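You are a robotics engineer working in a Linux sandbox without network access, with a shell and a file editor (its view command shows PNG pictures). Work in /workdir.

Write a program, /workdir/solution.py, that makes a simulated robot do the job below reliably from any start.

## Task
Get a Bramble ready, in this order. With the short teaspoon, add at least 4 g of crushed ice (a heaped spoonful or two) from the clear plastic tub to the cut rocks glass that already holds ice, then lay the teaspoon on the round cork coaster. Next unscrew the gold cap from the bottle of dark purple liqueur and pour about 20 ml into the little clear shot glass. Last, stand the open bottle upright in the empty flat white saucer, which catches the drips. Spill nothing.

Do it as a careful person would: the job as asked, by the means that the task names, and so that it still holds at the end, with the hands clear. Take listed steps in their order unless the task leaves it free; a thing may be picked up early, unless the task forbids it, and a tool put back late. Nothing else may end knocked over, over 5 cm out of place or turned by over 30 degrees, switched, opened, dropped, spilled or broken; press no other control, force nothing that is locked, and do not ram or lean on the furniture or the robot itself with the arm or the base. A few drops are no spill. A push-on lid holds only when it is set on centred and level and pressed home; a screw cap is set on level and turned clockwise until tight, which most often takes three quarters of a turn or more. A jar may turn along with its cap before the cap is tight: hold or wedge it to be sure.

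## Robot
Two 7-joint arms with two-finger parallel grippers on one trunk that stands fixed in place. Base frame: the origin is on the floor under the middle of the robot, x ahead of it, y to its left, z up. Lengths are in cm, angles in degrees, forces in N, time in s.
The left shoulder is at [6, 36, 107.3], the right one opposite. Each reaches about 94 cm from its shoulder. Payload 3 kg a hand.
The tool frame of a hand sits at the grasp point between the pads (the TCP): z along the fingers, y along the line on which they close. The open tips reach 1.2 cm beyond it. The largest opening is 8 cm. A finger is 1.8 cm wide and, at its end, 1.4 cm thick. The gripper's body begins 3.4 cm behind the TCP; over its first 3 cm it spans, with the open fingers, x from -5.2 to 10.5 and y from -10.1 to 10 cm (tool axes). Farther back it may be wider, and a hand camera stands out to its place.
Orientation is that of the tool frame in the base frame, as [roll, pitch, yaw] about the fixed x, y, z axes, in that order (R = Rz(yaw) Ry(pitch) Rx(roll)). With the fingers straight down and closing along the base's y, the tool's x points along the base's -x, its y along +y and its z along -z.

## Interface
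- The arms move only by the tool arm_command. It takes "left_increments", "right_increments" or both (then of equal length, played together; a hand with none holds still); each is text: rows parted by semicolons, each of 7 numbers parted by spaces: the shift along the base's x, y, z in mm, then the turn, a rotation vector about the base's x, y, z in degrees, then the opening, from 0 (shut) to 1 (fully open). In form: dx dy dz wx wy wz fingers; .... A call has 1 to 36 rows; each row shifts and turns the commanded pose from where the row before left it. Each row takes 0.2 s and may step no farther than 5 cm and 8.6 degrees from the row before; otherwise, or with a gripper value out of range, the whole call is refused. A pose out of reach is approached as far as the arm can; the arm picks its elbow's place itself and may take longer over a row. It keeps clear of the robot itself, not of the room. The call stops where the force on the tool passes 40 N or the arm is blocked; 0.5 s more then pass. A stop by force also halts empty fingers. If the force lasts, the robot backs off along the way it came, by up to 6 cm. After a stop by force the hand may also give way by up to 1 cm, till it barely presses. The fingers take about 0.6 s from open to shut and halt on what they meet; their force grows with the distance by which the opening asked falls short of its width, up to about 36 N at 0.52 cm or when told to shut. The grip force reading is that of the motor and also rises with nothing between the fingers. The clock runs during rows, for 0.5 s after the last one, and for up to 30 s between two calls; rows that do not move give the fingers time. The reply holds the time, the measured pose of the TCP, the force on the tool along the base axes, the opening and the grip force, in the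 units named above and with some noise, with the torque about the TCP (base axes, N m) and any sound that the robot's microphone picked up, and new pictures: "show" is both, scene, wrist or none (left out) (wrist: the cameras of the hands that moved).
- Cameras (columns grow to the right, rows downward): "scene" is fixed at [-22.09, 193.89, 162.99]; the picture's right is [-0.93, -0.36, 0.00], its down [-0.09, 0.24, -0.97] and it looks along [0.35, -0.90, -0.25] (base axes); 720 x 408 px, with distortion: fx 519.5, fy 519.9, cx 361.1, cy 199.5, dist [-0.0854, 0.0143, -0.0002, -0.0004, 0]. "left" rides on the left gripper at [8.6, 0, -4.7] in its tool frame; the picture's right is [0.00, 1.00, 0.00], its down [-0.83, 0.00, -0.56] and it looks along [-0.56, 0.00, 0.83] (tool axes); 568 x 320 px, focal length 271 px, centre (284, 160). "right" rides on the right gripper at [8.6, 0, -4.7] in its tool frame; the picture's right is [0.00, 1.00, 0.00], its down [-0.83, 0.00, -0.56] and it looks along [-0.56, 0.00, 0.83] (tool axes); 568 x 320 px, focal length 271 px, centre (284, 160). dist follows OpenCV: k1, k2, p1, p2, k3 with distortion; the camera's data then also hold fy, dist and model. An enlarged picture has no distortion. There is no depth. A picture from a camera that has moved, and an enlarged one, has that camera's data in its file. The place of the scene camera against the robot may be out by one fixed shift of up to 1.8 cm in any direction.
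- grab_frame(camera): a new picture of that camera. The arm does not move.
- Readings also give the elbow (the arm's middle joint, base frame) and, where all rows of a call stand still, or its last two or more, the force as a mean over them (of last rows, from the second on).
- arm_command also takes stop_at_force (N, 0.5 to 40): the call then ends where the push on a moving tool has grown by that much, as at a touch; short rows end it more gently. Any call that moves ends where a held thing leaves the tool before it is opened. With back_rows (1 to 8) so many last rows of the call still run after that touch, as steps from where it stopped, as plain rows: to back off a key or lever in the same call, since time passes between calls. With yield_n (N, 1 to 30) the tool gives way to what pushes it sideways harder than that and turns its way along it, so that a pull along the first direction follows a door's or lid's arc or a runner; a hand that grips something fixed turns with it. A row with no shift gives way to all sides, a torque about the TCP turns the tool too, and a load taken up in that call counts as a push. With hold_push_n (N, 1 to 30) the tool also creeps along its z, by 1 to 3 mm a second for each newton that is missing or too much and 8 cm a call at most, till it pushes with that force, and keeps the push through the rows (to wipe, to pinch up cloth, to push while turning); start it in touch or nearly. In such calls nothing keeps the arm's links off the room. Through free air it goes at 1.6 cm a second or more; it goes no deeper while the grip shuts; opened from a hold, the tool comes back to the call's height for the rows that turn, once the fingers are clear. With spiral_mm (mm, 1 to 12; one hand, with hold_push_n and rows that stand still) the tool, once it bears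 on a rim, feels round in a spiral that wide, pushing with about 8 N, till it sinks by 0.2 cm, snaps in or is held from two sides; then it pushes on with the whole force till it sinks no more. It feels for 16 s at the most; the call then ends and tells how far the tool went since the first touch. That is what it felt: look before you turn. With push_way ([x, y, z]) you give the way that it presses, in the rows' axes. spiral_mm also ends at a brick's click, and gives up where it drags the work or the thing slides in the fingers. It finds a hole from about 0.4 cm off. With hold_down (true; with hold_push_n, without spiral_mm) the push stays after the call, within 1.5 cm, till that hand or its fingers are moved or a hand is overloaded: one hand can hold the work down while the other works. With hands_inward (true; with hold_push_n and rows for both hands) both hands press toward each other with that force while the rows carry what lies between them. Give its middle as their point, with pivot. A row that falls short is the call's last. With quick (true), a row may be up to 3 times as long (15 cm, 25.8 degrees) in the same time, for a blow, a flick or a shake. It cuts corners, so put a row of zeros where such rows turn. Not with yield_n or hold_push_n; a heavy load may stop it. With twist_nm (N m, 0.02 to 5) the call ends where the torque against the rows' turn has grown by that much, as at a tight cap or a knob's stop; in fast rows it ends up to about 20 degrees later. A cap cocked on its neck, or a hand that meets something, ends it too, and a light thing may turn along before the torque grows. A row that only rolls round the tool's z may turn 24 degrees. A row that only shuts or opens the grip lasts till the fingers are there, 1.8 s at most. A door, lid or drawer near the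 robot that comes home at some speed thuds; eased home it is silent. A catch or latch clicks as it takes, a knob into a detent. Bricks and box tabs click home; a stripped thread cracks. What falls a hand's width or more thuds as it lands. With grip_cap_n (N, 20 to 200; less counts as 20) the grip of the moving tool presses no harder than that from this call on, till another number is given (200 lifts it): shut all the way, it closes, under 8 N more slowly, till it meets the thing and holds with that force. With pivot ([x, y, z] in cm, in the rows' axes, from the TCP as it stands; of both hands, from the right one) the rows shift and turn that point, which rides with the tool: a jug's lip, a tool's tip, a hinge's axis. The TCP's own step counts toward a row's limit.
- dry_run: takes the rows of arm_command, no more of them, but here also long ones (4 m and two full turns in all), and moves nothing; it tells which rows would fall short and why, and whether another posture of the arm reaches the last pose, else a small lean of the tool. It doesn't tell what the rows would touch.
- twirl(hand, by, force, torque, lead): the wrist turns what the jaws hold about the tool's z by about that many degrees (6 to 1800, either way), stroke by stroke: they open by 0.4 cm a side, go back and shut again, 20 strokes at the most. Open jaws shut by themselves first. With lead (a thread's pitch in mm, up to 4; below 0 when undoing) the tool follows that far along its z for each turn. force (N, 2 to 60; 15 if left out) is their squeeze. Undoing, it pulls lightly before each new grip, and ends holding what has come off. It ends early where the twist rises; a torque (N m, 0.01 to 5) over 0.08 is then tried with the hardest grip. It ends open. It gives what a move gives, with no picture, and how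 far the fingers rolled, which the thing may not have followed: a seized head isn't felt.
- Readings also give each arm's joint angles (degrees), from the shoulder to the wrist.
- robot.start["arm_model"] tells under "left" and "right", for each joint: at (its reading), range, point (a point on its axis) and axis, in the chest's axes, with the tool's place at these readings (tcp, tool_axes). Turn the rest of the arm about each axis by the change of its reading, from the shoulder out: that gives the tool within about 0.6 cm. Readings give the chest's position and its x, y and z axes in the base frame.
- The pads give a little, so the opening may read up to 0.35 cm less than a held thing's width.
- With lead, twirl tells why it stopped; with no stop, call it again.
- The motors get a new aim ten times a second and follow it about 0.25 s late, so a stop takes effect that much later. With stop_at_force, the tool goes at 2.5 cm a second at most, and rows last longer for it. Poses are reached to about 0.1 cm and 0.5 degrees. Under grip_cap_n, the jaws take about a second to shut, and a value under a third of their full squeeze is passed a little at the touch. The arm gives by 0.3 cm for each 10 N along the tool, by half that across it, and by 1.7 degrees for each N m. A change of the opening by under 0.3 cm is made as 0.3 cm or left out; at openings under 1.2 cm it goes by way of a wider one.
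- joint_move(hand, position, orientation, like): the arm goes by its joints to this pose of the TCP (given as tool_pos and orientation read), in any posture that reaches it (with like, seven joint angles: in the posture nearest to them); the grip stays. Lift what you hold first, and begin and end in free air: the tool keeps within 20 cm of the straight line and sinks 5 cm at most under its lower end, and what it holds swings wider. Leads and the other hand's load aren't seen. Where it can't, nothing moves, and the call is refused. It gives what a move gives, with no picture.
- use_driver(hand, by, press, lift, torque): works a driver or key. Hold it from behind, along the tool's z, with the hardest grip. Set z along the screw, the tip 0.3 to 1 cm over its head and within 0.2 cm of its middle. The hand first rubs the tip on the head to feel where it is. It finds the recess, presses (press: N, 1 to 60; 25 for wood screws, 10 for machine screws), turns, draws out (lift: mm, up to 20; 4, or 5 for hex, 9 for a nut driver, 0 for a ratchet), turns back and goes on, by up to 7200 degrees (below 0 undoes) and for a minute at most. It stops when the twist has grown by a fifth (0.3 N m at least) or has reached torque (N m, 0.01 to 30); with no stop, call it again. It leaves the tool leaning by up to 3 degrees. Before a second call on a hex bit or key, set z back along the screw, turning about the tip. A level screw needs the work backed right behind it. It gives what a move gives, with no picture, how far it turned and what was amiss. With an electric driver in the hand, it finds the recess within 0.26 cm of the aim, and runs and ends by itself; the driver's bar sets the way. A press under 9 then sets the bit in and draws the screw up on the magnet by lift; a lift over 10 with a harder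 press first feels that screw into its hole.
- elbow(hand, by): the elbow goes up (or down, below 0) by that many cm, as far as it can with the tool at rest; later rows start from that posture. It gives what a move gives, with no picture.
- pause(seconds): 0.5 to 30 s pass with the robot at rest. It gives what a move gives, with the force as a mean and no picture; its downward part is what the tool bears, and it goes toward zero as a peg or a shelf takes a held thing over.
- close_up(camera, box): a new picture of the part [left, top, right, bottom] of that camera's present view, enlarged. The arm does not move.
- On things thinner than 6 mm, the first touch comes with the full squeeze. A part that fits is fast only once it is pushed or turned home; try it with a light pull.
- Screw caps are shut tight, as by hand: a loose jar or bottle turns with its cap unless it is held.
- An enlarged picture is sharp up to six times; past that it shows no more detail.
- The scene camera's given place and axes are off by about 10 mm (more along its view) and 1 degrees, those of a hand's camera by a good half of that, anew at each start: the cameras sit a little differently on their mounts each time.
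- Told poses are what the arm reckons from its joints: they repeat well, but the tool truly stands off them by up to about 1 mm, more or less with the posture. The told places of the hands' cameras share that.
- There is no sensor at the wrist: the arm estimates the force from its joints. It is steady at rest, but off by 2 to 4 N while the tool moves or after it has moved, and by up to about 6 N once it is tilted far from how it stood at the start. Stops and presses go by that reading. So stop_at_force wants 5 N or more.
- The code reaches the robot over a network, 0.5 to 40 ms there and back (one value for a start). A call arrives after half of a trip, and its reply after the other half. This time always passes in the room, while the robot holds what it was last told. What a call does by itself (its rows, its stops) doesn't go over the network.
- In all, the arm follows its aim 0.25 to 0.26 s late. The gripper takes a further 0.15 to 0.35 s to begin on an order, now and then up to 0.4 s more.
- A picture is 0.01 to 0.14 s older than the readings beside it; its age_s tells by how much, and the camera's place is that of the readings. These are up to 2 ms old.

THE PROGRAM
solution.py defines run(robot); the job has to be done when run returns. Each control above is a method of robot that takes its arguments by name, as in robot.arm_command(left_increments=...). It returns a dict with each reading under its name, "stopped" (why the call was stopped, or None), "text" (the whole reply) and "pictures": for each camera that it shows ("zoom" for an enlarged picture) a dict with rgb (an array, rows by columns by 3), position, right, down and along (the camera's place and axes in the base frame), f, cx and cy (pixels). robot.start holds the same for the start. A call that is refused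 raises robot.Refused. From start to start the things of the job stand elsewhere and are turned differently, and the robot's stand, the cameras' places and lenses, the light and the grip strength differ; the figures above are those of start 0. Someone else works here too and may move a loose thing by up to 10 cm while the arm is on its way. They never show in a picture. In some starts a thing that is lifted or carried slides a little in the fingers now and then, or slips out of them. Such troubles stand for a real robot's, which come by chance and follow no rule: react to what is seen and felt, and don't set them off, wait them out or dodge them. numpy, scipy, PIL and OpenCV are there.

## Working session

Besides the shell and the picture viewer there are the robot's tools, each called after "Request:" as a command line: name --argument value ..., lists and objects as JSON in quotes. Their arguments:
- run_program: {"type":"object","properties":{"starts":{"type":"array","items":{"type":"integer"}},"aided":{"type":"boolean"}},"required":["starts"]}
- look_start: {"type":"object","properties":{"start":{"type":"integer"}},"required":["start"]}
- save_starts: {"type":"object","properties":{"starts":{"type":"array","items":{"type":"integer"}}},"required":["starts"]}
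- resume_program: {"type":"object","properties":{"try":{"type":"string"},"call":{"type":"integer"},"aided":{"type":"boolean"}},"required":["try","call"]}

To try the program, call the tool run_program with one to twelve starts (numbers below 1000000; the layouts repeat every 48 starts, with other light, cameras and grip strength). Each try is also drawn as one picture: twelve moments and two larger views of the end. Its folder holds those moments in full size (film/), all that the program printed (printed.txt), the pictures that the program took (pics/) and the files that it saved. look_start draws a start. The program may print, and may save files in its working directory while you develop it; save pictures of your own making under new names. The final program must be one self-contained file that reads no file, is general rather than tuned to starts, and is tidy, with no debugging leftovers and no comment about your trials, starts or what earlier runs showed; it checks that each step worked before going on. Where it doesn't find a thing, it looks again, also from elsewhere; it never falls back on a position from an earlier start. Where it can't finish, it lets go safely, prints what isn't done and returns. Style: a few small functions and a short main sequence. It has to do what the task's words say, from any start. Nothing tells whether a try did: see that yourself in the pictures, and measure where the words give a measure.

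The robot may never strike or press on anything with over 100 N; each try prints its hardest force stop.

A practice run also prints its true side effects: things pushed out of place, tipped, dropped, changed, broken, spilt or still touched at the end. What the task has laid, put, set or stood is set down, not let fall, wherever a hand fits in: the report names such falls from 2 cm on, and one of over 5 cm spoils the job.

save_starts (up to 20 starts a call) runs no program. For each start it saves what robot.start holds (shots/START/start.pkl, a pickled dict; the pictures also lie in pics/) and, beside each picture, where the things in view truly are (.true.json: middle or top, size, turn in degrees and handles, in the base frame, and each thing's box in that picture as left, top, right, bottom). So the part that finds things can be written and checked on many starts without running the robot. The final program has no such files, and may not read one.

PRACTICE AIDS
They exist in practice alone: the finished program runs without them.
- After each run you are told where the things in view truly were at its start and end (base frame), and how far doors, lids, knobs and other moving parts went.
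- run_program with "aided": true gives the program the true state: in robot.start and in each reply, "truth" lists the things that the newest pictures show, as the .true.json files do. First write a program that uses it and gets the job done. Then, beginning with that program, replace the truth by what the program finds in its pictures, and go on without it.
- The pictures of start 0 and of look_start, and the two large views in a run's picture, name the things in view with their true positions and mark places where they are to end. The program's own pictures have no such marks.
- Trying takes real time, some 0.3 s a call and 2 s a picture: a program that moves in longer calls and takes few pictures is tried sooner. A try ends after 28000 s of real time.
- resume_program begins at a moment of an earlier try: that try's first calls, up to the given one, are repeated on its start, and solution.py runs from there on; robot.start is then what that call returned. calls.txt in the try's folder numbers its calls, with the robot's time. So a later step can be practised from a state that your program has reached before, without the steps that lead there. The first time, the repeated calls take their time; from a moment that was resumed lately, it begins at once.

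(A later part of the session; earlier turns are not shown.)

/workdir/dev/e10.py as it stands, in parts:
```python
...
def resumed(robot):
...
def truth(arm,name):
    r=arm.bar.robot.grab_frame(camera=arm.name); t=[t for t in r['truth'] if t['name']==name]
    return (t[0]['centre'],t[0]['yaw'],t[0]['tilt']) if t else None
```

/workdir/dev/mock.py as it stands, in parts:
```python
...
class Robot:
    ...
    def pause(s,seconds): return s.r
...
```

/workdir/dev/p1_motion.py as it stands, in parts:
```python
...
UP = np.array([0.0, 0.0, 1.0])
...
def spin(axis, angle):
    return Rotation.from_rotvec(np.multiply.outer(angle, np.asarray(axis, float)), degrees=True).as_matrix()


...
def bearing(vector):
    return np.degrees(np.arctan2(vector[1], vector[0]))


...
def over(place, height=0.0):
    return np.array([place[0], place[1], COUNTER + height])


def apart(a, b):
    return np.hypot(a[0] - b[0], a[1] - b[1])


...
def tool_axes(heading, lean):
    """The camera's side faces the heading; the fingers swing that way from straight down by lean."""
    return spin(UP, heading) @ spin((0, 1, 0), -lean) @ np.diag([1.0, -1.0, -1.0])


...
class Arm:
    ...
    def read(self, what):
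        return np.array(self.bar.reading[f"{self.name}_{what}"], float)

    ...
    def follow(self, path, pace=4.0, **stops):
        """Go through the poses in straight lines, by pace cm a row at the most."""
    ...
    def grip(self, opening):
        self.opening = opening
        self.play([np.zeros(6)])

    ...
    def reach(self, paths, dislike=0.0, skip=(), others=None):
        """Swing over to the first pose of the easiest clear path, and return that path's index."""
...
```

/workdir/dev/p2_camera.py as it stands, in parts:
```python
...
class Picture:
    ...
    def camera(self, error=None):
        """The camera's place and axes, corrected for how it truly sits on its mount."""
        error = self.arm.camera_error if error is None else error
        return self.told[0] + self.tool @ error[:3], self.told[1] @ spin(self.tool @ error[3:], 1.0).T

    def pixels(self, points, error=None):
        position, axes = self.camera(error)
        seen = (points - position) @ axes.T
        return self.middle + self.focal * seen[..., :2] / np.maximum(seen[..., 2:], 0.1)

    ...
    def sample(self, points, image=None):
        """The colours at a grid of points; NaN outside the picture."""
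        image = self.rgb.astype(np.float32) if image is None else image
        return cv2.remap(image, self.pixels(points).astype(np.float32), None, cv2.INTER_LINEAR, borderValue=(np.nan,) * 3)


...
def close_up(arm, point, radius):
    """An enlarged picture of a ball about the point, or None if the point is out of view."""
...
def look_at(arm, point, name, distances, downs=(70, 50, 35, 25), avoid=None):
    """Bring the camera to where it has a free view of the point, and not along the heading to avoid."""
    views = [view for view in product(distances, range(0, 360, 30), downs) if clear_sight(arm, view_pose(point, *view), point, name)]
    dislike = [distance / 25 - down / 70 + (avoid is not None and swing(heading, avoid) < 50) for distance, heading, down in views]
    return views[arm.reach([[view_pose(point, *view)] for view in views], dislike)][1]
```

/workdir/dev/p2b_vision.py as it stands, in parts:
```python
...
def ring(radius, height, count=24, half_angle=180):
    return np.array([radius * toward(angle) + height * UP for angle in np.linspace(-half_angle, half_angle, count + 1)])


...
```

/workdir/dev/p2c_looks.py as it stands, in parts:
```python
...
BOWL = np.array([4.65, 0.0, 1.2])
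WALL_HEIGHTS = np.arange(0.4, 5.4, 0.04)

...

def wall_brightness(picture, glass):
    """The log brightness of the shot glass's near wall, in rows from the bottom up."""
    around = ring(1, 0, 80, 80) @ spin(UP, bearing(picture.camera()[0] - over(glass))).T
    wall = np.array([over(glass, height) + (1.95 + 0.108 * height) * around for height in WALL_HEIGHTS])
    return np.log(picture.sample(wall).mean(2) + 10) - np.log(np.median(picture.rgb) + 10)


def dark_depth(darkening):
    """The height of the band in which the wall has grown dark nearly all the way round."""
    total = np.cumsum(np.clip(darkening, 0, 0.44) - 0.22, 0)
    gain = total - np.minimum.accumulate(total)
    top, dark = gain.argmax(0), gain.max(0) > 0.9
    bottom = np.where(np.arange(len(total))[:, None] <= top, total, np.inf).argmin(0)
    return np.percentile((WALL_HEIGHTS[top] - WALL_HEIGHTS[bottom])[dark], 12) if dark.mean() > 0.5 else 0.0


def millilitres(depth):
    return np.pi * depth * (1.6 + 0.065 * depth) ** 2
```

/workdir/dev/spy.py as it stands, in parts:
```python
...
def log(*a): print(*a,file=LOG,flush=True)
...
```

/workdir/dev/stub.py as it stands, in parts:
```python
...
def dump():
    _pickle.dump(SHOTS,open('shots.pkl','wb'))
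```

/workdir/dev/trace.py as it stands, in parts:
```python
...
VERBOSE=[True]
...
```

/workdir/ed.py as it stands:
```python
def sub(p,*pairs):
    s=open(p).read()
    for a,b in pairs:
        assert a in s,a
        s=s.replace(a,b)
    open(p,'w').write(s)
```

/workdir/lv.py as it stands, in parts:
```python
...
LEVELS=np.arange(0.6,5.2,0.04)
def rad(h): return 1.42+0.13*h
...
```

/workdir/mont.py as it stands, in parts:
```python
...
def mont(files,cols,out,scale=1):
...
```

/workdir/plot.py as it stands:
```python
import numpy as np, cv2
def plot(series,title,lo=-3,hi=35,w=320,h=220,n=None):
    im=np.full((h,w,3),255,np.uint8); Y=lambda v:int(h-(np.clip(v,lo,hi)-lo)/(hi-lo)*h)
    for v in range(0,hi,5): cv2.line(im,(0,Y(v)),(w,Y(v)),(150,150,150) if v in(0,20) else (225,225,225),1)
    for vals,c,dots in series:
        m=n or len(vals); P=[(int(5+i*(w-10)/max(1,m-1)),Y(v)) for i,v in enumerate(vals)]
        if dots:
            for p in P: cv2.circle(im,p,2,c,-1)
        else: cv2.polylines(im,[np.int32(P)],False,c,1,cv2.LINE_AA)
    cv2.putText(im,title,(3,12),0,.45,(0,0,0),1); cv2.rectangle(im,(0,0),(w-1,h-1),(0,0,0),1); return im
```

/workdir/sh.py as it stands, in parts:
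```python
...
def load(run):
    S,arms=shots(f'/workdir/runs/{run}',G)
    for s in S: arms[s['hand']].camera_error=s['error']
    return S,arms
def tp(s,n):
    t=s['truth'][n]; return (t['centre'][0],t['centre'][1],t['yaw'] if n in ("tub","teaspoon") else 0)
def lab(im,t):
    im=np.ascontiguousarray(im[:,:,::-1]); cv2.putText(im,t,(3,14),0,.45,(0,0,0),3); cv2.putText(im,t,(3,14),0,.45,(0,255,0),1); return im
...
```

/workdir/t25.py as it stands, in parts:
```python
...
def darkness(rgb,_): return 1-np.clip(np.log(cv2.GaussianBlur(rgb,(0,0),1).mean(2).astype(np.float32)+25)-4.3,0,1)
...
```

View /workdir/v/a.png

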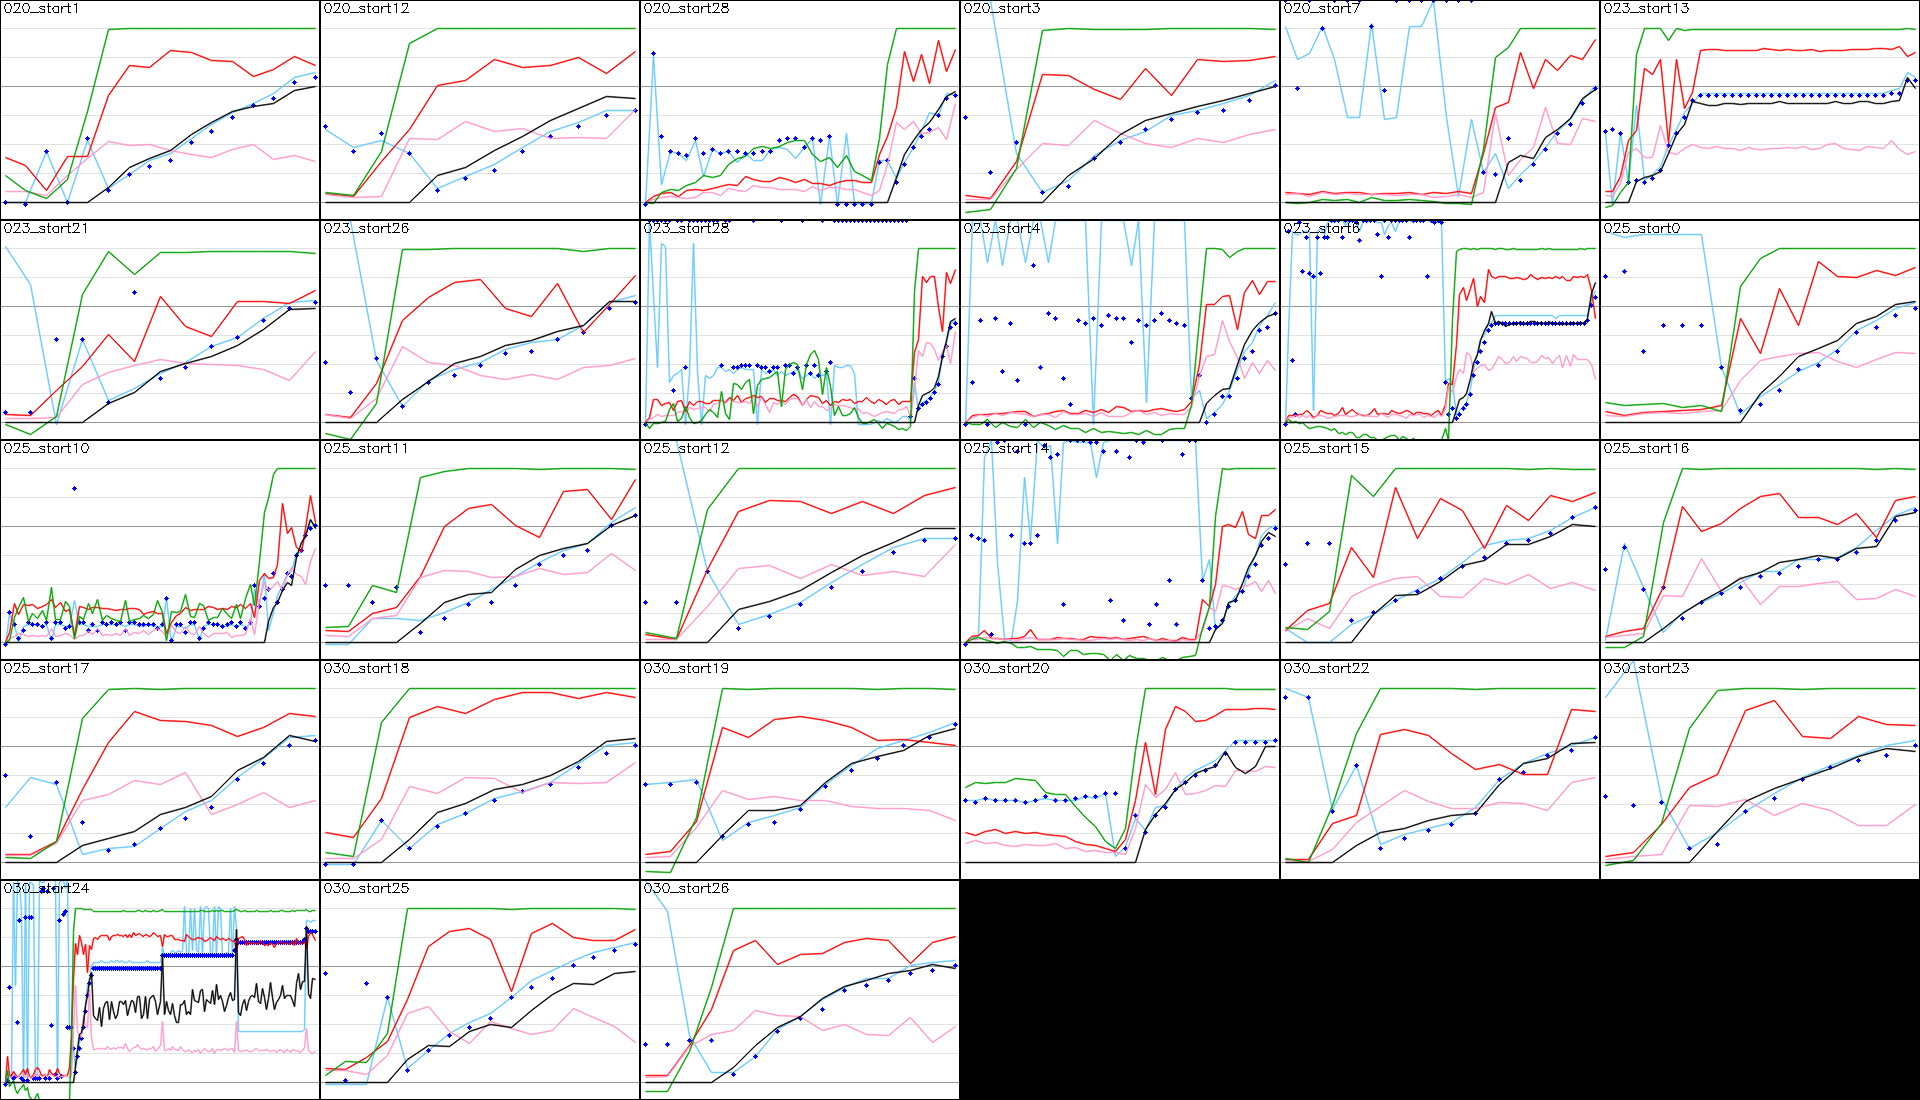

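```bash
cd /workdir; cat > t81.py <<'E'
from lv import *
OUT=pickle.load(open('v/darks.pkl','rb'))
ang=np.abs(np.linspace(-180,180,73)[:-1])
def est(D,n=3,sat=.2,half=80,wf=0):
    D=np.nan_to_num(D); near=ang<=half; w=near+wf*(ang>120)
    step=np.clip(np.roll(D,n,0)-np.roll(D,-n,0),-sat,sat)[n:-n]/sat
    top=cv2.GaussianBlur((step@w/w.sum()).astype(np.float32)[:,None],(0,0),1.5)[:,0]; H=LEVELS[n:-n]
    i=np.argmax(np.where(H>1.3,top,-1)); t=H[i]
    band=np.clip(D[(LEVELS>min(t-.3,1.5))&(LEVELS<t-.05)][:,ang<60],-.3,.3).mean()/.3
    return t,top[i],band,top[(np.abs(H-t)>.35)&(H>1.3)].max()
for args in [(3,.2,80,0),(3,.2,80,.3),(3,.2,80,.6),(3,.2,90,.3),(4,.2,90,.3),(4,.3,90,.3),(3,.1,90,.3),(3,.2,100,0),(3,.2,70,.5)]:
    bad=[];marg=[];lo=[];emp=[]
    for run,seq in OUT.items():
        E=np.array([est(s[2],*args) for s in seq]); ok=(E[:,1]>.4)&(E[:,2]>.8); v=np.where(ok,millilitres(E[:,0]-1.35),0)
        old=np.array([s[3] for s in seq]); first=np.argmax(old>0)
        emp.append(E[:first-2,1:3].max(0)); 
        bad+=[(run,i,round(v[i]),round(old[i])) for i in range(len(v)) if abs(v[i]-old[i])>4.5 and (run!='030_start24' or i<45)]
        hi=old>10; marg.append((E[hi,1]-E[hi,3]).min()); lo.append(E[hi,1].min())
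    print(args,'margin',np.sort(marg)[:3],'lowest',np.sort(lo)[:3],'empty',np.max(emp,0),bad)
D=pickle.load(open('v/pours.pkl','rb')); ims=[]
for run in ('020_start12','025_start12','030_start25','030_start18'):
    g=D[run][1]; S,_=load(run); T=[s for s in S if s['tag']=='trickle']; t=est(OUT[run][-1][2])[0]
    for i in (0,-1):
        P=T[i]['P']; k=3; A=spin(UP,bearing(P.camera()[0]-over(g))); im=cv2.resize(np.uint8(255*(P.rgb/255)**.7),None,fx=k,fy=k,interpolation=cv2.INTER_CUBIC)
        for h,r in((1.35,ring(rad(1.35),0,8,80)),(t,ring(rad(t),0,8,80)),(6,ring(2.35,0,18)),(0,ring(1.85,0,8,80))):
            for x,y in P.pixels(over(g,h)+r@A.T): cv2.circle(im,(int((x+.5)*k),int((y+.5)*k)),2,(0,255,0),-1)
        x,y=(P.pixels(over(g,3.3))*k).astype(int); im=np.pad(im,((400,400),(300,300),(0,0)))[y+400-300:y+400+300,x+300-220:x+300+220][::-1,::-1]
        ims.append(lab(im,f'{run} {i} {t:.2f} truth off {apart(g,tp(T[0],"shot glass")):.2f}'))
mont(ims,4,'v/a.png')
E
python3 t81.py
```

```text
(3, 0.2, 80, 0) margin [0.11 0.14 0.16] lowest [0.49 0.5  0.52] empty [0.32 0.49] [('020_start12', 25, 8, 0), ('020_start7', 28, 5, 0), ('023_start13', 30, 0, 8), ('023_start21', 29, 0, 5), ('025_start0', 30, 0, 5), ('025_start10', 58, 0, 6), ('025_start15', 30, 0, 5), ('030_start20', 33, 0, 8), ('030_start20', 42, 21, 15), ('030_start24', 34, 6, 0), ('030_start24', 44, 20, 12), ('030_start25', 34, 15, 9), ('030_start25', 38, 22, 17), ('030_start25', 40, 24, 19)]
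(3, 0.2, 80, 0.3) margin [0.09 0.12 0.17] lowest [0.44 0.44 0.47] empty [0.26 0.49] [('020_start7', 28, 5, 0), ('023_start13', 30, 0, 8), ('025_start0', 30, 0, 5), ('025_start10', 58, 0, 6), ('030_start20', 42, 21, 15), ('030_start24', 34, 6, 0), ('030_start24', 44, 20, 12), ('030_start25', 34, 15, 9), ('030_start25', 38, 22, 17), ('030_start25', 40, 24, 19)]
(3, 0.2, 80, 0.6) margin [0.09 0.15 0.17] lowest [0.34 0.39 0.41] empty [0.22 0.49] [('023_start13', 30, 0, 8), ('023_start6', 87, 0, 24), ('030_start20', 42, 21, 15), ('030_start24', 34, 6, 0), ('030_start24', 44, 20, 12), ('030_start25', 34, 15, 9), ('030_start25', 38, 22, 17), ('030_start25', 40, 24, 19)]
(3, 0.2, 90, 0.3) margin [0.11 0.12 0.15] lowest [0.41 0.43 0.44] empty [0.25 0.49] [('020_start7', 28, 5, 0), ('023_start13', 30, 0, 8), ('023_start21', 29, 0, 5), ('025_start0', 30, 0, 5), ('025_start10', 58, 0, 6), ('025_start15', 30, 0, 5), ('030_start20', 42, 21, 15), ('030_start23', 27, 0, 5), ('030_start24', 34, 6, 0), ('030_start24', 44, 20, 12), ('030_start25', 34, 15, 9), ('030_start25', 38, 22, 17), ('030_start25', 40, 24, 19)]
(4, 0.2, 90, 0.3) margin [0.14 0.16 0.17] lowest [0.48 0.49 0.5 ] empty [0.25 0.49] [('020_start7', 28, 5, 0), ('023_start13', 30, 0, 8), ('025_start0', 30, 0, 5), ('025_start10', 58, 0, 6), ('030_start20', 42, 20, 15), ('030_start24', 34, 6, 0), ('030_start24', 44, 19, 12), ('030_start25', 34, 15, 9), ('030_start25', 38, 22, 17)]
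(4, 0.3, 90, 0.3) margin [0.13 0.16 0.17] lowest [0.47 0.47 0.49] empty [0.17 0.49] [('023_start13', 30, 0, 8), ('025_start0', 30, 0, 5), ('025_start10', 58, 0, 6), ('030_start20', 42, 20, 15), ('030_start24', 34, 6, 0), ('030_start24', 44, 19, 12), ('030_start25', 34, 15, 9), ('030_start25', 38, 22, 17)]
(3, 0.1, 90, 0.3) margin [0.04 0.05 0.12] lowest [0.41 0.41 0.44] empty [0.44 0.49] [('020_start7', 28, 5, 0), ('023_start13', 30, 0, 8), ('025_start0', 30, 0, 5), ('025_start10', 58, 0, 6), ('025_start15', 30, 0, 5), ('030_start20', 42, 21, 15), ('030_start24', 34, 6, 0), ('030_start24', 44, 20, 12), ('030_start25', 34, 15, 9), ('030_start25', 38, 22, 17)]
(3, 0.2, 100, 0) margin [0.08 0.1  0.1 ] lowest [0.41 0.43 0.44] empty [0.26 0.49] [('020_start7', 28, 5, 0), ('023_start13', 30, 0, 8), ('023_start21', 29, 0, 5), ('025_start0', 30, 0, 5), ('025_start10', 58, 0, 6), ('025_start10', 59, 0, 7), ('025_start15', 30, 0, 5), ('030_start20', 33, 0, 8), ('030_start20', 42, 20, 15), ('030_start24', 34, 6, 0), ('030_start24', 44, 20, 12), ('030_start25', 34, 15, 9), ('030_start25', 38, 22, 17), ('030_start25', 40, 24, 19)]
(3, 0.2, 70, 0.5) margin [0.1  0.2  0.21] lowest [0.44 0.46 0.47] empty [0.26 0.49] [('023_start13', 30, 0, 8), ('030_start20', 41, 21, 16), ('030_start20', 42, 21, 15), ('030_start24', 34, 6, 0), ('030_start24', 44, 20, 12), ('030_start25', 34, 15, 9), ('030_start25', 38, 22, 17), ('030_start25', 40, 24, 19)]
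```

View /workdir/v/a.png

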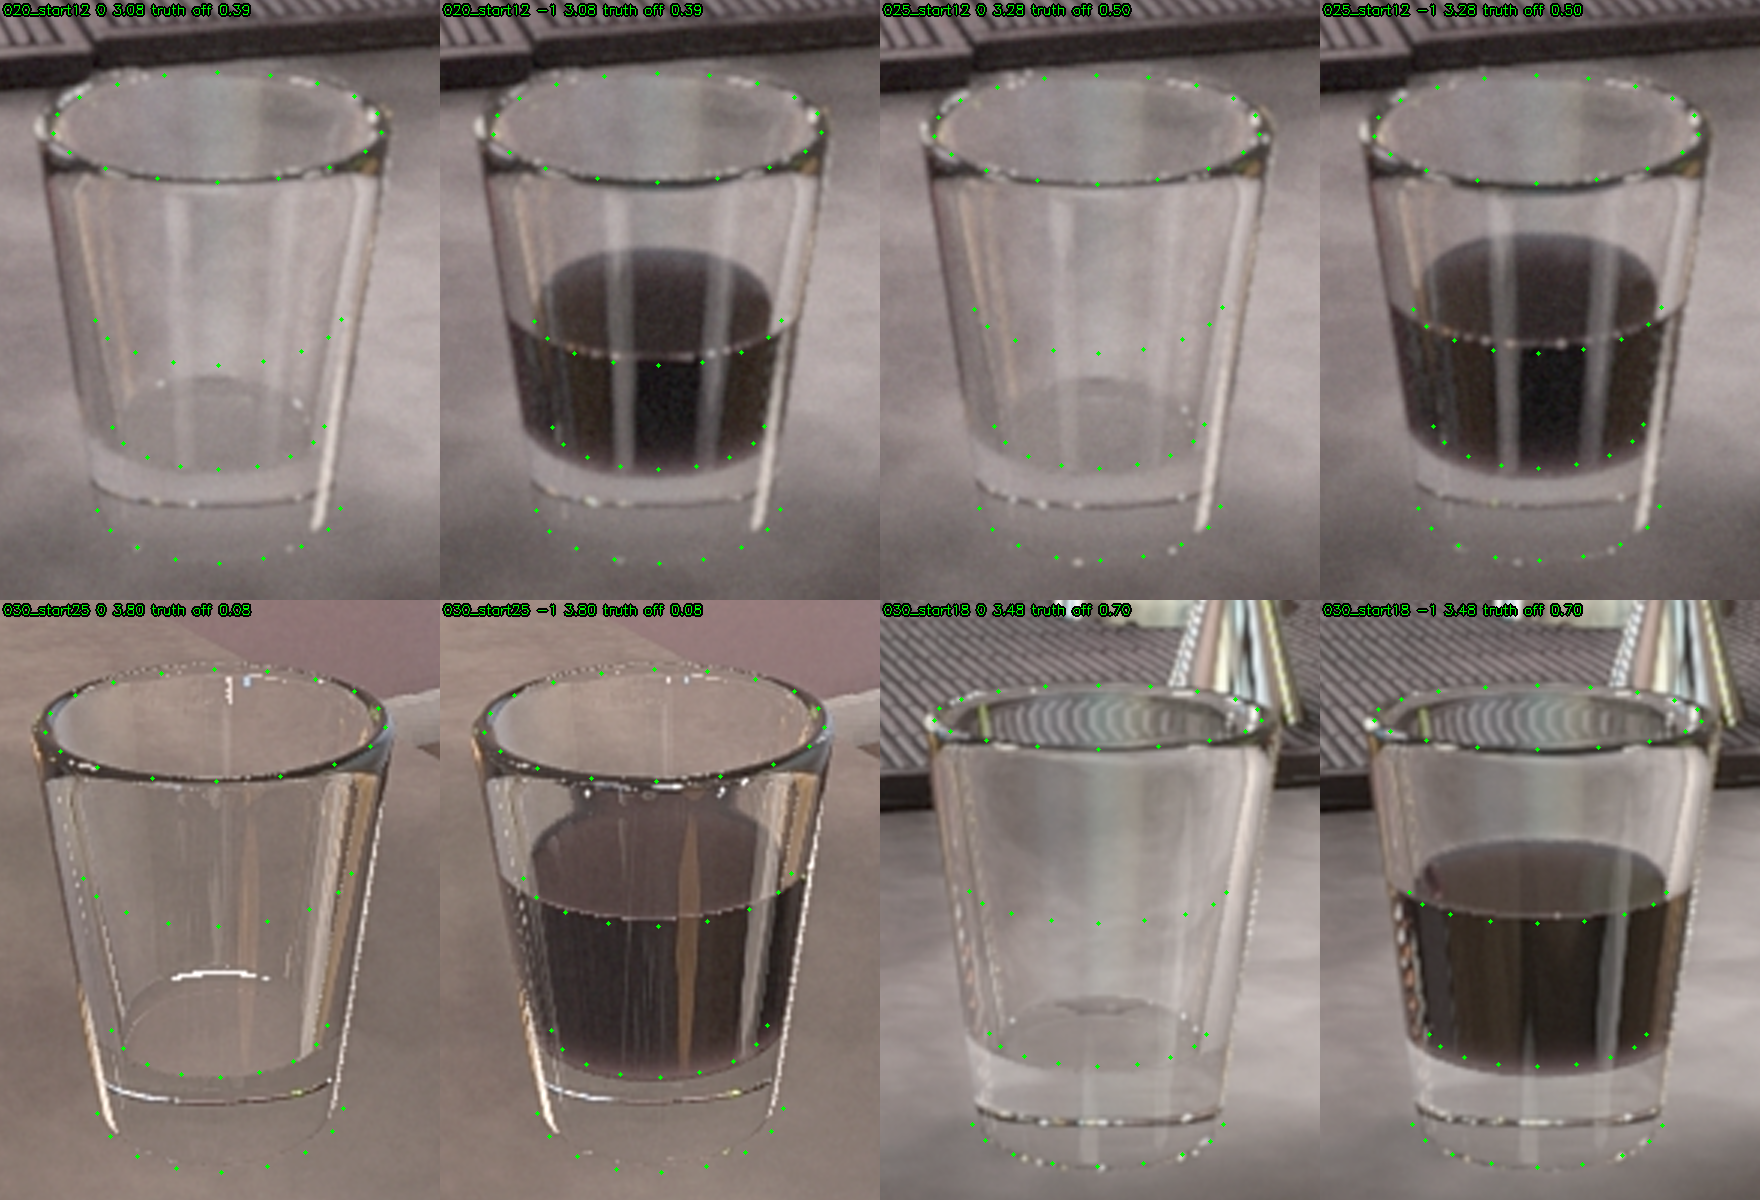

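```bash
cd /workdir; cat t64.py; echo ------; cat dev/e10.py; echo -----; cat dev/trace.py; ls runs | tail -30; ls runs/030_start25; tail -5 runs/030_start25/calls.txt; grep -n -i "spil" -r runs/*/printed.txt runs/*/*.txt 2>/dev/null | head; python3 - <<'E'
import json,glob
f=glob.glob('/workdir/shots/0/pics/*left*.true.json')+glob.glob('/workdir/shots/0/pics/*right*.true.json')
for x in f:
    d=json.load(open(x))
    for t in (d if isinstance(d,list) else d.get('things',d)):
        if 'shot' in str(t) or 'bottle' in str(t): print(t)
E
```

```text
from sh import *
import pickle
run=sys.argv[1]; S,_=load(run); s=S[int(sys.argv[2])]; print(s['call'],s['time'],s['who'][-4:],s['hand'])
pickle.dump({**{k:s[k] for k in('hold','held','other','places','edge','error','call','hand')},'start':int(run.split('start')[1])},open(f'/workdir/v/state.pkl','wb'))
------


import pickle
def resumed(robot):
    s=pickle.load(open('/workdir/v/state.pkl','rb')); st=pickle.load(open('/workdir/shots/%d/start.pkl'%s['start'],'rb'))
    class R:
        start={**st}; Refused=robot.Refused
        def __getattr__(s,n): return getattr(robot,n)
    bar=Bar(R()); bar.reading=robot.pause(seconds=0.5); arm=[a for a in bar.arms if a.name==s['hand']][0]
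    arm.camera_error,arm.held,arm.hold=s['error'],s['held'],s['hold']; arm.other.held,arm.other.hold=s['other'][1:]
    for a in bar.arms: a.opening=0.0 if a.held else float(a.read('width'))/8
    bar.places=s['places']; bar.edge=s['edge']; bar.fence(-60,80)
    return bar,arm
def truth(arm,name):
    r=arm.bar.robot.grab_frame(camera=arm.name); t=[t for t in r['truth'] if t['name']==name]
    return (t[0]['centre'],t[0]['yaw'],t[0]['tilt']) if t else None
-----


import time as _time, traceback as _tb
VERBOSE=[True]
np.set_printoptions(precision=1,suppress=True,linewidth=200)
_plan=Arm.plan; _strain=Arm.strain; _LOG=[]
def _ease(self,q,blocks,others):
    balls = self.balls(q); body = balls[:, :BARE_ARM]
    room = gaps(balls, blocks).min(1); floor=(body[..., 2] - body[..., 3]).min(1) - COUNTER
    d=np.linalg.norm(balls[:,:,None,:3]-others[:,:3],axis=-1)-balls[...,3:]-others[:,3]
    play = np.minimum(q - self.linkage.low, self.linkage.high - q).min(1)
    j = self.linkage.forward(q)[3]
    return np.stack([room,floor,d.min((1,2)),play,10*np.sqrt(np.abs(np.linalg.eigvalsh(j @ j.transpose(0, 2, 1))[:, 0]))],1)
def _strain2(self,q,blocks,others):
    r=_strain(self,q,blocks,others); _LOG.append((q,blocks,others,r)); return r
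def _plan2(self,paths,*a,**k):
    _LOG.clear(); t=_time.process_time(); r=_plan(self,paths,*a,**k)
    who=[f.name for f in _tb.extract_stack() if f.name not in('reach','glide','straight_way','approach','_plan2')][-1]
    if VERBOSE[0] and (who!='rise' or r is None):
        if r is None:
            print('  plan FAILED',who,self.name,len(paths),self.read('joint angles'))
            for q,b,o,x in _LOG[-4:]:
                e=_ease(self,q,b,o); print('     n',len(q),'finite',np.isfinite(x).sum(),'bad',(e<[.3,.3,.96,3.6,.36]).sum(0),'e.g.',q[0],e[0])
        else:
            e=_ease(self,r[1],*_LOG[-1][1:3])
            print('  plan',who,self.name,'%d/%d'%(r[0],len(paths)),'end',paths[r[0]][-1][0],'q',r[1][-1].round(),'ease',e.min(0),'cpu %.1f'%(_time.process_time()-t))
    return r
Arm.plan=_plan2; Arm.strain=_strain2

_can=Arm.can_follow
def _can2(self,path):
    r=_can(self,path)
    if not r and VERBOSE[0]: print('  DRY RUN says no:',self.bar.robot.dry_run(**self.increments(self.legs(path)))['text'][:300])
    return r
Arm.can_follow=_can2
024_start11
025_start0
025_start10
025_start11
025_start12
025_start14
025_start15
025_start16
025_start17
026_start10
026_start11
027_start10
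027_start11
027_start12
027_start14
028_start10
028_start11
028_start12
028_start17
029_start10
029_start11
029_start26
030_start18
030_start19
030_start20
030_start22
030_start23
030_start24
030_start25
030_start26
calls.txt
film
film.png
log.txt
pics
printed.txt
shots.pkl
solution.py
304 374.3 s dry_run
305 375.8 s arm_command
306 378.9 s joint_move
307 378.9 s dry_run
308 379.6 s arm_command
{'name': 'blackberry liqueur bottle', 'centre': [73.4, -16.3, 101.1], 'size': [6.0, 6.0, 22.3], 'yaw': -77.0, 'tilt': 0, 'foot_top_z': [90.0, 112.3], 'box': [91, 158, 163, 244]}
{'name': 'shot glass', 'centre': [61.2, -12.6, 93.0], 'size': [5.0, 4.9, 6.0], 'yaw': 30.0, 'tilt': 0, 'foot_top_z': [90.0, 96.0], 'box': [125, 112, 160, 145]}
{'name': 'blackberry liqueur bottle', 'centre': [73.4, -16.3, 101.1], 'size': [6.0, 6.0, 22.3], 'yaw': -77.0, 'tilt': 0, 'foot_top_z': [90.0, 112.3], 'box': [299, 168, 332, 250]}
{'name': 'shot glass', 'centre': [61.2, -12.6, 93.0], 'size': [5.0, 4.9, 6.0], 'yaw': 30.0, 'tilt': 0, 'foot_top_z': [90.0, 96.0], 'box': [324, 125, 349, 157]}
```

```bash
cd /workdir; python3 t64.py 030_start25 -1; cat > dev/e13.py <<'E'

def run(robot):
    VERBOSE[0]=False
    bar,arm=resumed(robot); g=(*truth(bar.arms[0],'shot glass')[0][:2],0) if truth(bar.arms[0],'shot glass') else bar.places['shot glass']
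    arm=min(bar.arms,key=lambda a:apart(a.shoulder,g)); out=[]
    for dist,down in ((17,89),(25,8),(22,25)):
        try:
            look_at(arm,over(g,4),'shot glass',(dist,dist+6),(down,down+4)); P=close_up(arm,over(g,4),4.5)
            out.append((P.rgb,P.focal,P.middle,P.camera(),g))
        except Setback as e: print(e)
    pickle.dump(out,open('views.pkl','wb'))
    arm.grip(0.9)
    paths=[[(over(g,4.2+up),tool_axes(h,lean)) for up,lean in((12,45),(0,45),(14,45),(14,0),(14,-40),(14,-70))] for h in range(0,360,20)]
    path=paths[arm.reach(paths,skip=['shot glass'])]
    arm.follow(path[1:2],pace=1.5); arm.grip(0.0); print(arm.read('width'))
    arm.follow(path[2:],pace=1.5); robot.pause(seconds=4); arm.follow(path[4:0:-1],pace=2); arm.grip(0.9); arm.follow(path[:1])
E
cat dev/p1_motion.py dev/p2_camera.py dev/p2b_vision.py dev/p2c_looks.py dev/p3_job.py dev/trace.py dev/e10.py dev/e13.py > solution.py
```

```text
298 366.7 ['persist', 'persist', 'stand_bottle', 'find'] left
```

Request:
resume_program --try "030_start25" --call 308 --aided true

```text
start 25: the program ran to its end; ended at 637 s after 210 calls; force stops 0; side effects: spilled 22 ml or g; something was spilt; picture: runs/031_start25/film.png
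truly, at the start (base frame, cm): teaspoon middle [51.4, 19.1, 90.7], turned 41.0 degrees; ice tub middle [67.0, 25.0, 94.3], turned 90.0 degrees; cut rocks glass middle [66.2, 0.0, 94.8], turned -11.0 degrees; spare coaster middle [52.8, 40.5, 90.3], turned -68.0 degrees; blackberry liqueur bottle middle [48.3, -18.4, 101.1], turned -109.0 degrees; shot glass middle [55.5, -3.3, 93.0], turned -80.0 degrees; lemon slice dish middle [58.3, -33.6, 90.9], turned -50.0 degrees; lid middle [48.3, -18.4, 111.6], turned -109.0 degrees; steel shaker middle [84.5, -27.5, 99.8], turned 90.0 degrees; bar spoon middle [76.6, -34.5, 91.4], turned 91.0 degrees; spirit measure middle [79.5, -17.5, 95.4], turned 90.0 degrees
truly, at the end (base frame, cm): teaspoon middle [52.6, 41.1, 91.2], turned -80.0 degrees; ice tub middle [67.0, 25.0, 94.3], turned 90.0 degrees; cut rocks glass middle [66.2, 0.0, 94.8], turned -11.0 degrees; spare coaster middle [52.8, 40.4, 90.3], turned -68.0 degrees; blackberry liqueur bottle middle [58.2, -33.4, 101.6], turned -153.0 degrees; shot glass middle [55.4, -3.3, 93.0], turned -80.0 degrees; lemon slice dish middle [58.3, -33.6, 90.9], turned -50.0 degrees; lid middle [48.9, 11.7, 91.0], turned -175.0 degrees; spirit measure middle [79.5, -17.5, 95.4], turned 90.0 degrees; steel shaker middle [84.5, -27.5, 99.8], turned 90.0 degrees; bar spoon middle [76.6, -34.5, 91.4], turned 91.0 degrees; bar mat middle [88.8, 18.0, 90.5], turned 90.0 degrees; bar mat middle [89.8, -27.2, 90.5], turned 90.0 degrees
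the right arm has no clear way
the right arm has no clear way
the right arm has no clear way
4.65
```

```bash
cd /workdir; cat > t82.py <<'E'
from sh import *
import pickle
out={}
for run in sys.argv[1:]:
    S,_=load(run); s=S[-1]; last=open(f'runs/{run}/calls.txt').read().split('\n'); last=[l for l in last if l.strip()][-1].split()
    print(run,last)
    out[float(last[1])]={**{k:s[k] for k in('hold','held','other','places','edge','error','call','hand')},'start':int(run.split('start')[1])}
pickle.dump(out,open('v/states.pkl','wb'))
E
python3 t82.py 030_start24 030_start18 025_start12 030_start19 030_start20
sed "s#s=pickle.load(open('/workdir/v/state.pkl','rb'));#A=pickle.load(open('/workdir/v/states.pkl','rb')); s=A[min(A,key=lambda t:abs(t-robot.start['time']))];#" dev/e10.py > dev/e10b.py
python3 - <<'E'
s=open('/workdir/dev/e13.py').read()
a=s.index('    for dist,down'); b=s.index('    arm.grip(0.9)')
open('/workdir/dev/e13.py','w').write(s[:a]+s[b:])
E
cat dev/p1_motion.py dev/p2_camera.py dev/p2b_vision.py dev/p2c_looks.py dev/p3_job.py dev/trace.py dev/e10b.py dev/e13.py > solution.py
```

```text
030_start24 ['566', '534.7', 's', 'arm_command']
030_start18 ['318', '379.6', 's', 'arm_command']
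025_start12 ['361', '458.8', 's', 'arm_command']
030_start19 ['365', '466.0', 's', 'arm_command']
030_start20 ['319', '391.2', 's', 'arm_command']
```

Request:
resume_program --try "030_start18" --call 318 --aided true

```text
start 18: the program crashed; ended at 382 s after 4 calls; force stops 0; side effects: none; picture: runs/032_start18/film.png
truly, at the start (base frame, cm): teaspoon middle [57.5, 21.0, 90.7], turned -92.0 degrees; ice tub middle [77.0, 30.0, 94.3], turned 90.0 degrees; cut rocks glass middle [68.1, 10.8, 94.8], turned -134.0 degrees; spare coaster middle [59.5, 38.5, 90.3], turned 46.0 degrees; blackberry liqueur bottle middle [75.2, -12.6, 101.1], turned 0.0 degrees; shot glass middle [65.9, -2.4, 93.0], turned 141.0 degrees; lemon slice dish middle [68.2, -29.6, 90.9], turned -37.0 degrees; lid middle [75.2, -12.6, 111.6], turned -1.0 degrees
truly, at the end (base frame, cm): teaspoon middle [59.6, 39.0, 91.2], turned -101.0 degrees; ice tub middle [77.0, 30.0, 94.3], turned 90.0 degrees; cut rocks glass middle [68.1, 10.8, 94.8], turned -134.0 degrees; spare coaster middle [59.5, 38.5, 90.3], turned 46.0 degrees; blackberry liqueur bottle middle [69.0, -28.5, 101.6], turned -45.0 degrees; shot glass middle [65.9, -2.4, 93.0], turned 141.0 degrees; lemon slice dish middle [68.2, -29.6, 90.9], turned -37.0 degrees
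truly, parts that move: top bar drawer unit drawer slides from 0 (shut) to 475 (open) mm: 0 at the start, 0 to 0 on the way, 0 at the end
Traceback (most recent call last):
  File "solution.py", line 1475, in run
    path=paths[arm.reach(paths,skip=['shot glass'])]
               ~~~~~~~~~^^^^^^^^^^^^^^^^^^^^^^^^^^^
  File "solution.py", line 378, in reach
    raise NoWay(f"the {self.name} arm has no clear way")
<run_path>.NoWay: the right arm has no clear way
```

Request:
resume_program --try "025_start12" --call 361 --aided true

```text
start 12: the program ran to its end; ended at 491 s after 14 calls; force stops 0; side effects: spilled 18 ml or g; something was spilt; picture: runs/033_start12/film.png
truly, at the start (base frame, cm): teaspoon middle [59.4, 31.9, 90.7], turned 123.0 degrees; ice tub middle [75.0, 29.9, 94.3], turned -91.0 degrees; cut rocks glass middle [73.6, 12.6, 94.8], turned 88.0 degrees; spare coaster middle [63.3, 49.9, 90.3], turned -19.0 degrees; blackberry liqueur bottle middle [79.4, -18.3, 101.1], turned 15.0 degrees; shot glass middle [64.4, 2.5, 93.0], turned 134.0 degrees; lemon slice dish middle [65.2, -40.6, 90.9], turned -1.0 degrees; lid middle [79.4, -18.3, 111.6], turned 15.0 degrees; steel shaker middle [94.5, -22.5, 99.8], turned 90.0 degrees; spirit measure middle [89.5, -12.5, 95.4], turned 90.0 degrees; bar spoon middle [86.6, -29.5, 91.4], turned 91.0 degrees
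truly, at the end (base frame, cm): teaspoon middle [63.9, 50.1, 91.2], turned -140.0 degrees; ice tub middle [75.0, 29.9, 94.3], turned -91.0 degrees; cut rocks glass middle [73.6, 12.6, 94.8], turned 88.0 degrees; spare coaster middle [63.2, 49.9, 90.3], turned -19.0 degrees; blackberry liqueur bottle middle [65.1, -40.1, 101.6], turned -6.0 degrees; shot glass middle [64.5, 2.6, 93.0], turned 134.0 degrees; lemon slice dish middle [65.2, -40.6, 90.9], turned -1.0 degrees; lid middle [59.2, 23.8, 91.0], turned 21.0 degrees; spirit measure middle [89.5, -12.5, 95.4], turned 90.0 degrees; bar spoon middle [86.6, -29.5, 91.4], turned 91.0 degrees; steel shaker middle [94.5, -22.5, 99.8], turned 90.0 degrees; bar mat middle [98.8, 23.0, 90.5], turned 90.0 degrees
4.59
```

Request:
resume_program --try "030_start24" --call 566 --aided true

```text
start 24: the program ran to its end; ended at 567 s after 14 calls; force stops 0; side effects: spilled 26 ml or g; something was spilt; picture: runs/034_start24/film.png
truly, at the start (base frame, cm): teaspoon middle [53.6, 16.4, 90.7], turned -116.0 degrees; ice tub middle [72.0, 25.0, 94.3], turned 90.0 degrees; cut rocks glass middle [71.2, 9.5, 94.8], turned -164.0 degrees; spare coaster middle [58.6, 30.3, 90.3], turned 94.0 degrees; blackberry liqueur bottle middle [64.8, -5.5, 101.1], turned -106.0 degrees; shot glass middle [56.3, 3.2, 93.0], turned -46.0 degrees; lemon slice dish middle [63.8, -44.1, 90.9], turned 51.0 degrees; lid middle [64.8, -5.5, 111.6], turned -106.0 degrees
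truly, at the end (base frame, cm): teaspoon middle [58.1, 31.1, 91.2], turned -60.0 degrees; ice tub middle [72.0, 25.0, 94.3], turned 90.0 degrees; cut rocks glass middle [71.2, 9.5, 94.8], turned -164.0 degrees; spare coaster middle [58.6, 30.2, 90.3], turned 94.0 degrees; blackberry liqueur bottle middle [63.5, -43.6, 101.6], turned -176.0 degrees; shot glass middle [56.5, 3.3, 93.0], turned -45.0 degrees; lemon slice dish middle [63.8, -44.1, 90.9], turned 51.0 degrees; spirit measure middle [84.5, -17.5, 95.4], turned 90.0 degrees; lid middle [53.9, 42.5, 91.0], turned -117.0 degrees; bar mat middle [93.8, 18.0, 90.5], turned 90.0 degrees; lemon half middle [58.0, -75.0, 94.0], turned 140.0 degrees
truly, parts that move: top bar drawer unit drawer slides from 0 (shut) to 475 (open) mm: 0 at the start, 0 to 0 on the way, 0 at the end
4.61
```

```bash
cd /workdir; python3 - <<'E'
from ed import sub
s=open('dev/p2c_looks.py').read()
a=s.index('def wall_brightness'); b=s.index('def millilitres')
s=s[:a]+'''def wall_brightness(picture, glass):
    """The log brightness round the inside of the shot glass, in rows from the bottom up. Its near side is in the middle."""
    around = ring(1, 0, 72) @ spin(UP, bearing(picture.camera()[0] - over(glass))).T
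    wall = np.array([over(glass, GLASS_FLOOR + depth) + (1.6 + 0.13 * depth) * around for depth in DEPTHS])
    grey = cv2.GaussianBlur(picture.rgb.mean(2, dtype=np.float32), (0, 0), 1) + 10
    return np.log(np.nan_to_num(picture.sample(wall, grey) / np.median(grey), nan=1))


def liquid_depth(darkness):
    """The depth at which the dark liqueur's surface meets the wall, chiefly the near one; 0 if no liqueur shows."""
    aside = np.abs(np.linspace(-180, 180, darkness.shape[1]))
    steps = np.average(np.clip(darkness[:-8] - darkness[8:], -0.3, 0.3), 1, (aside <= 90) + 0.3 * (aside > 120))
    top = np.convolve(steps, np.hanning(7), "same").argmax()
    return max(0.0, DEPTHS[top + 4]) if steps[top] > 0.09 and darkness[top, aside < 60].mean() > 0.2 else 0.0


'''+s[b:]
s=s.replace("WALL_HEIGHTS = np.arange(0.4, 5.4, 0.04)","GLASS_FLOOR = 1.35\nDEPTHS = np.arange(-0.2, 3.9, 0.04)")
open('dev/p2c_looks.py','w').write(s)
E
cat > t83.py <<'E'
from sh import *
import pickle
from plot import plot
D=pickle.load(open('v/pours.pkl','rb')); ims=[]
for run,(g0,g) in D.items():
    S,_=load(run); T=[s for s in S if s['tag']=='trickle']
    if len(T)>200: continue
    W=[wall_brightness(s['P'],g) for s in T]
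    a=[millilitres(liquid_depth(W[0]-w)) for w in W]; b=[millilitres(liquid_depth(-w)) for w in W]
    warn=[((W[0]-w)>.35).mean() for w in W]
    ims.append(plot([(b,(255,200,100),0),(a,(255,0,0),1),(np.minimum(np.array(warn)/.003*5,30),(0,160,0),0)],run+' %.1f'%a[-1]))
mont(ims,6,'v/a.png')
E
python3 t83.py
```

```text
(no output)
```

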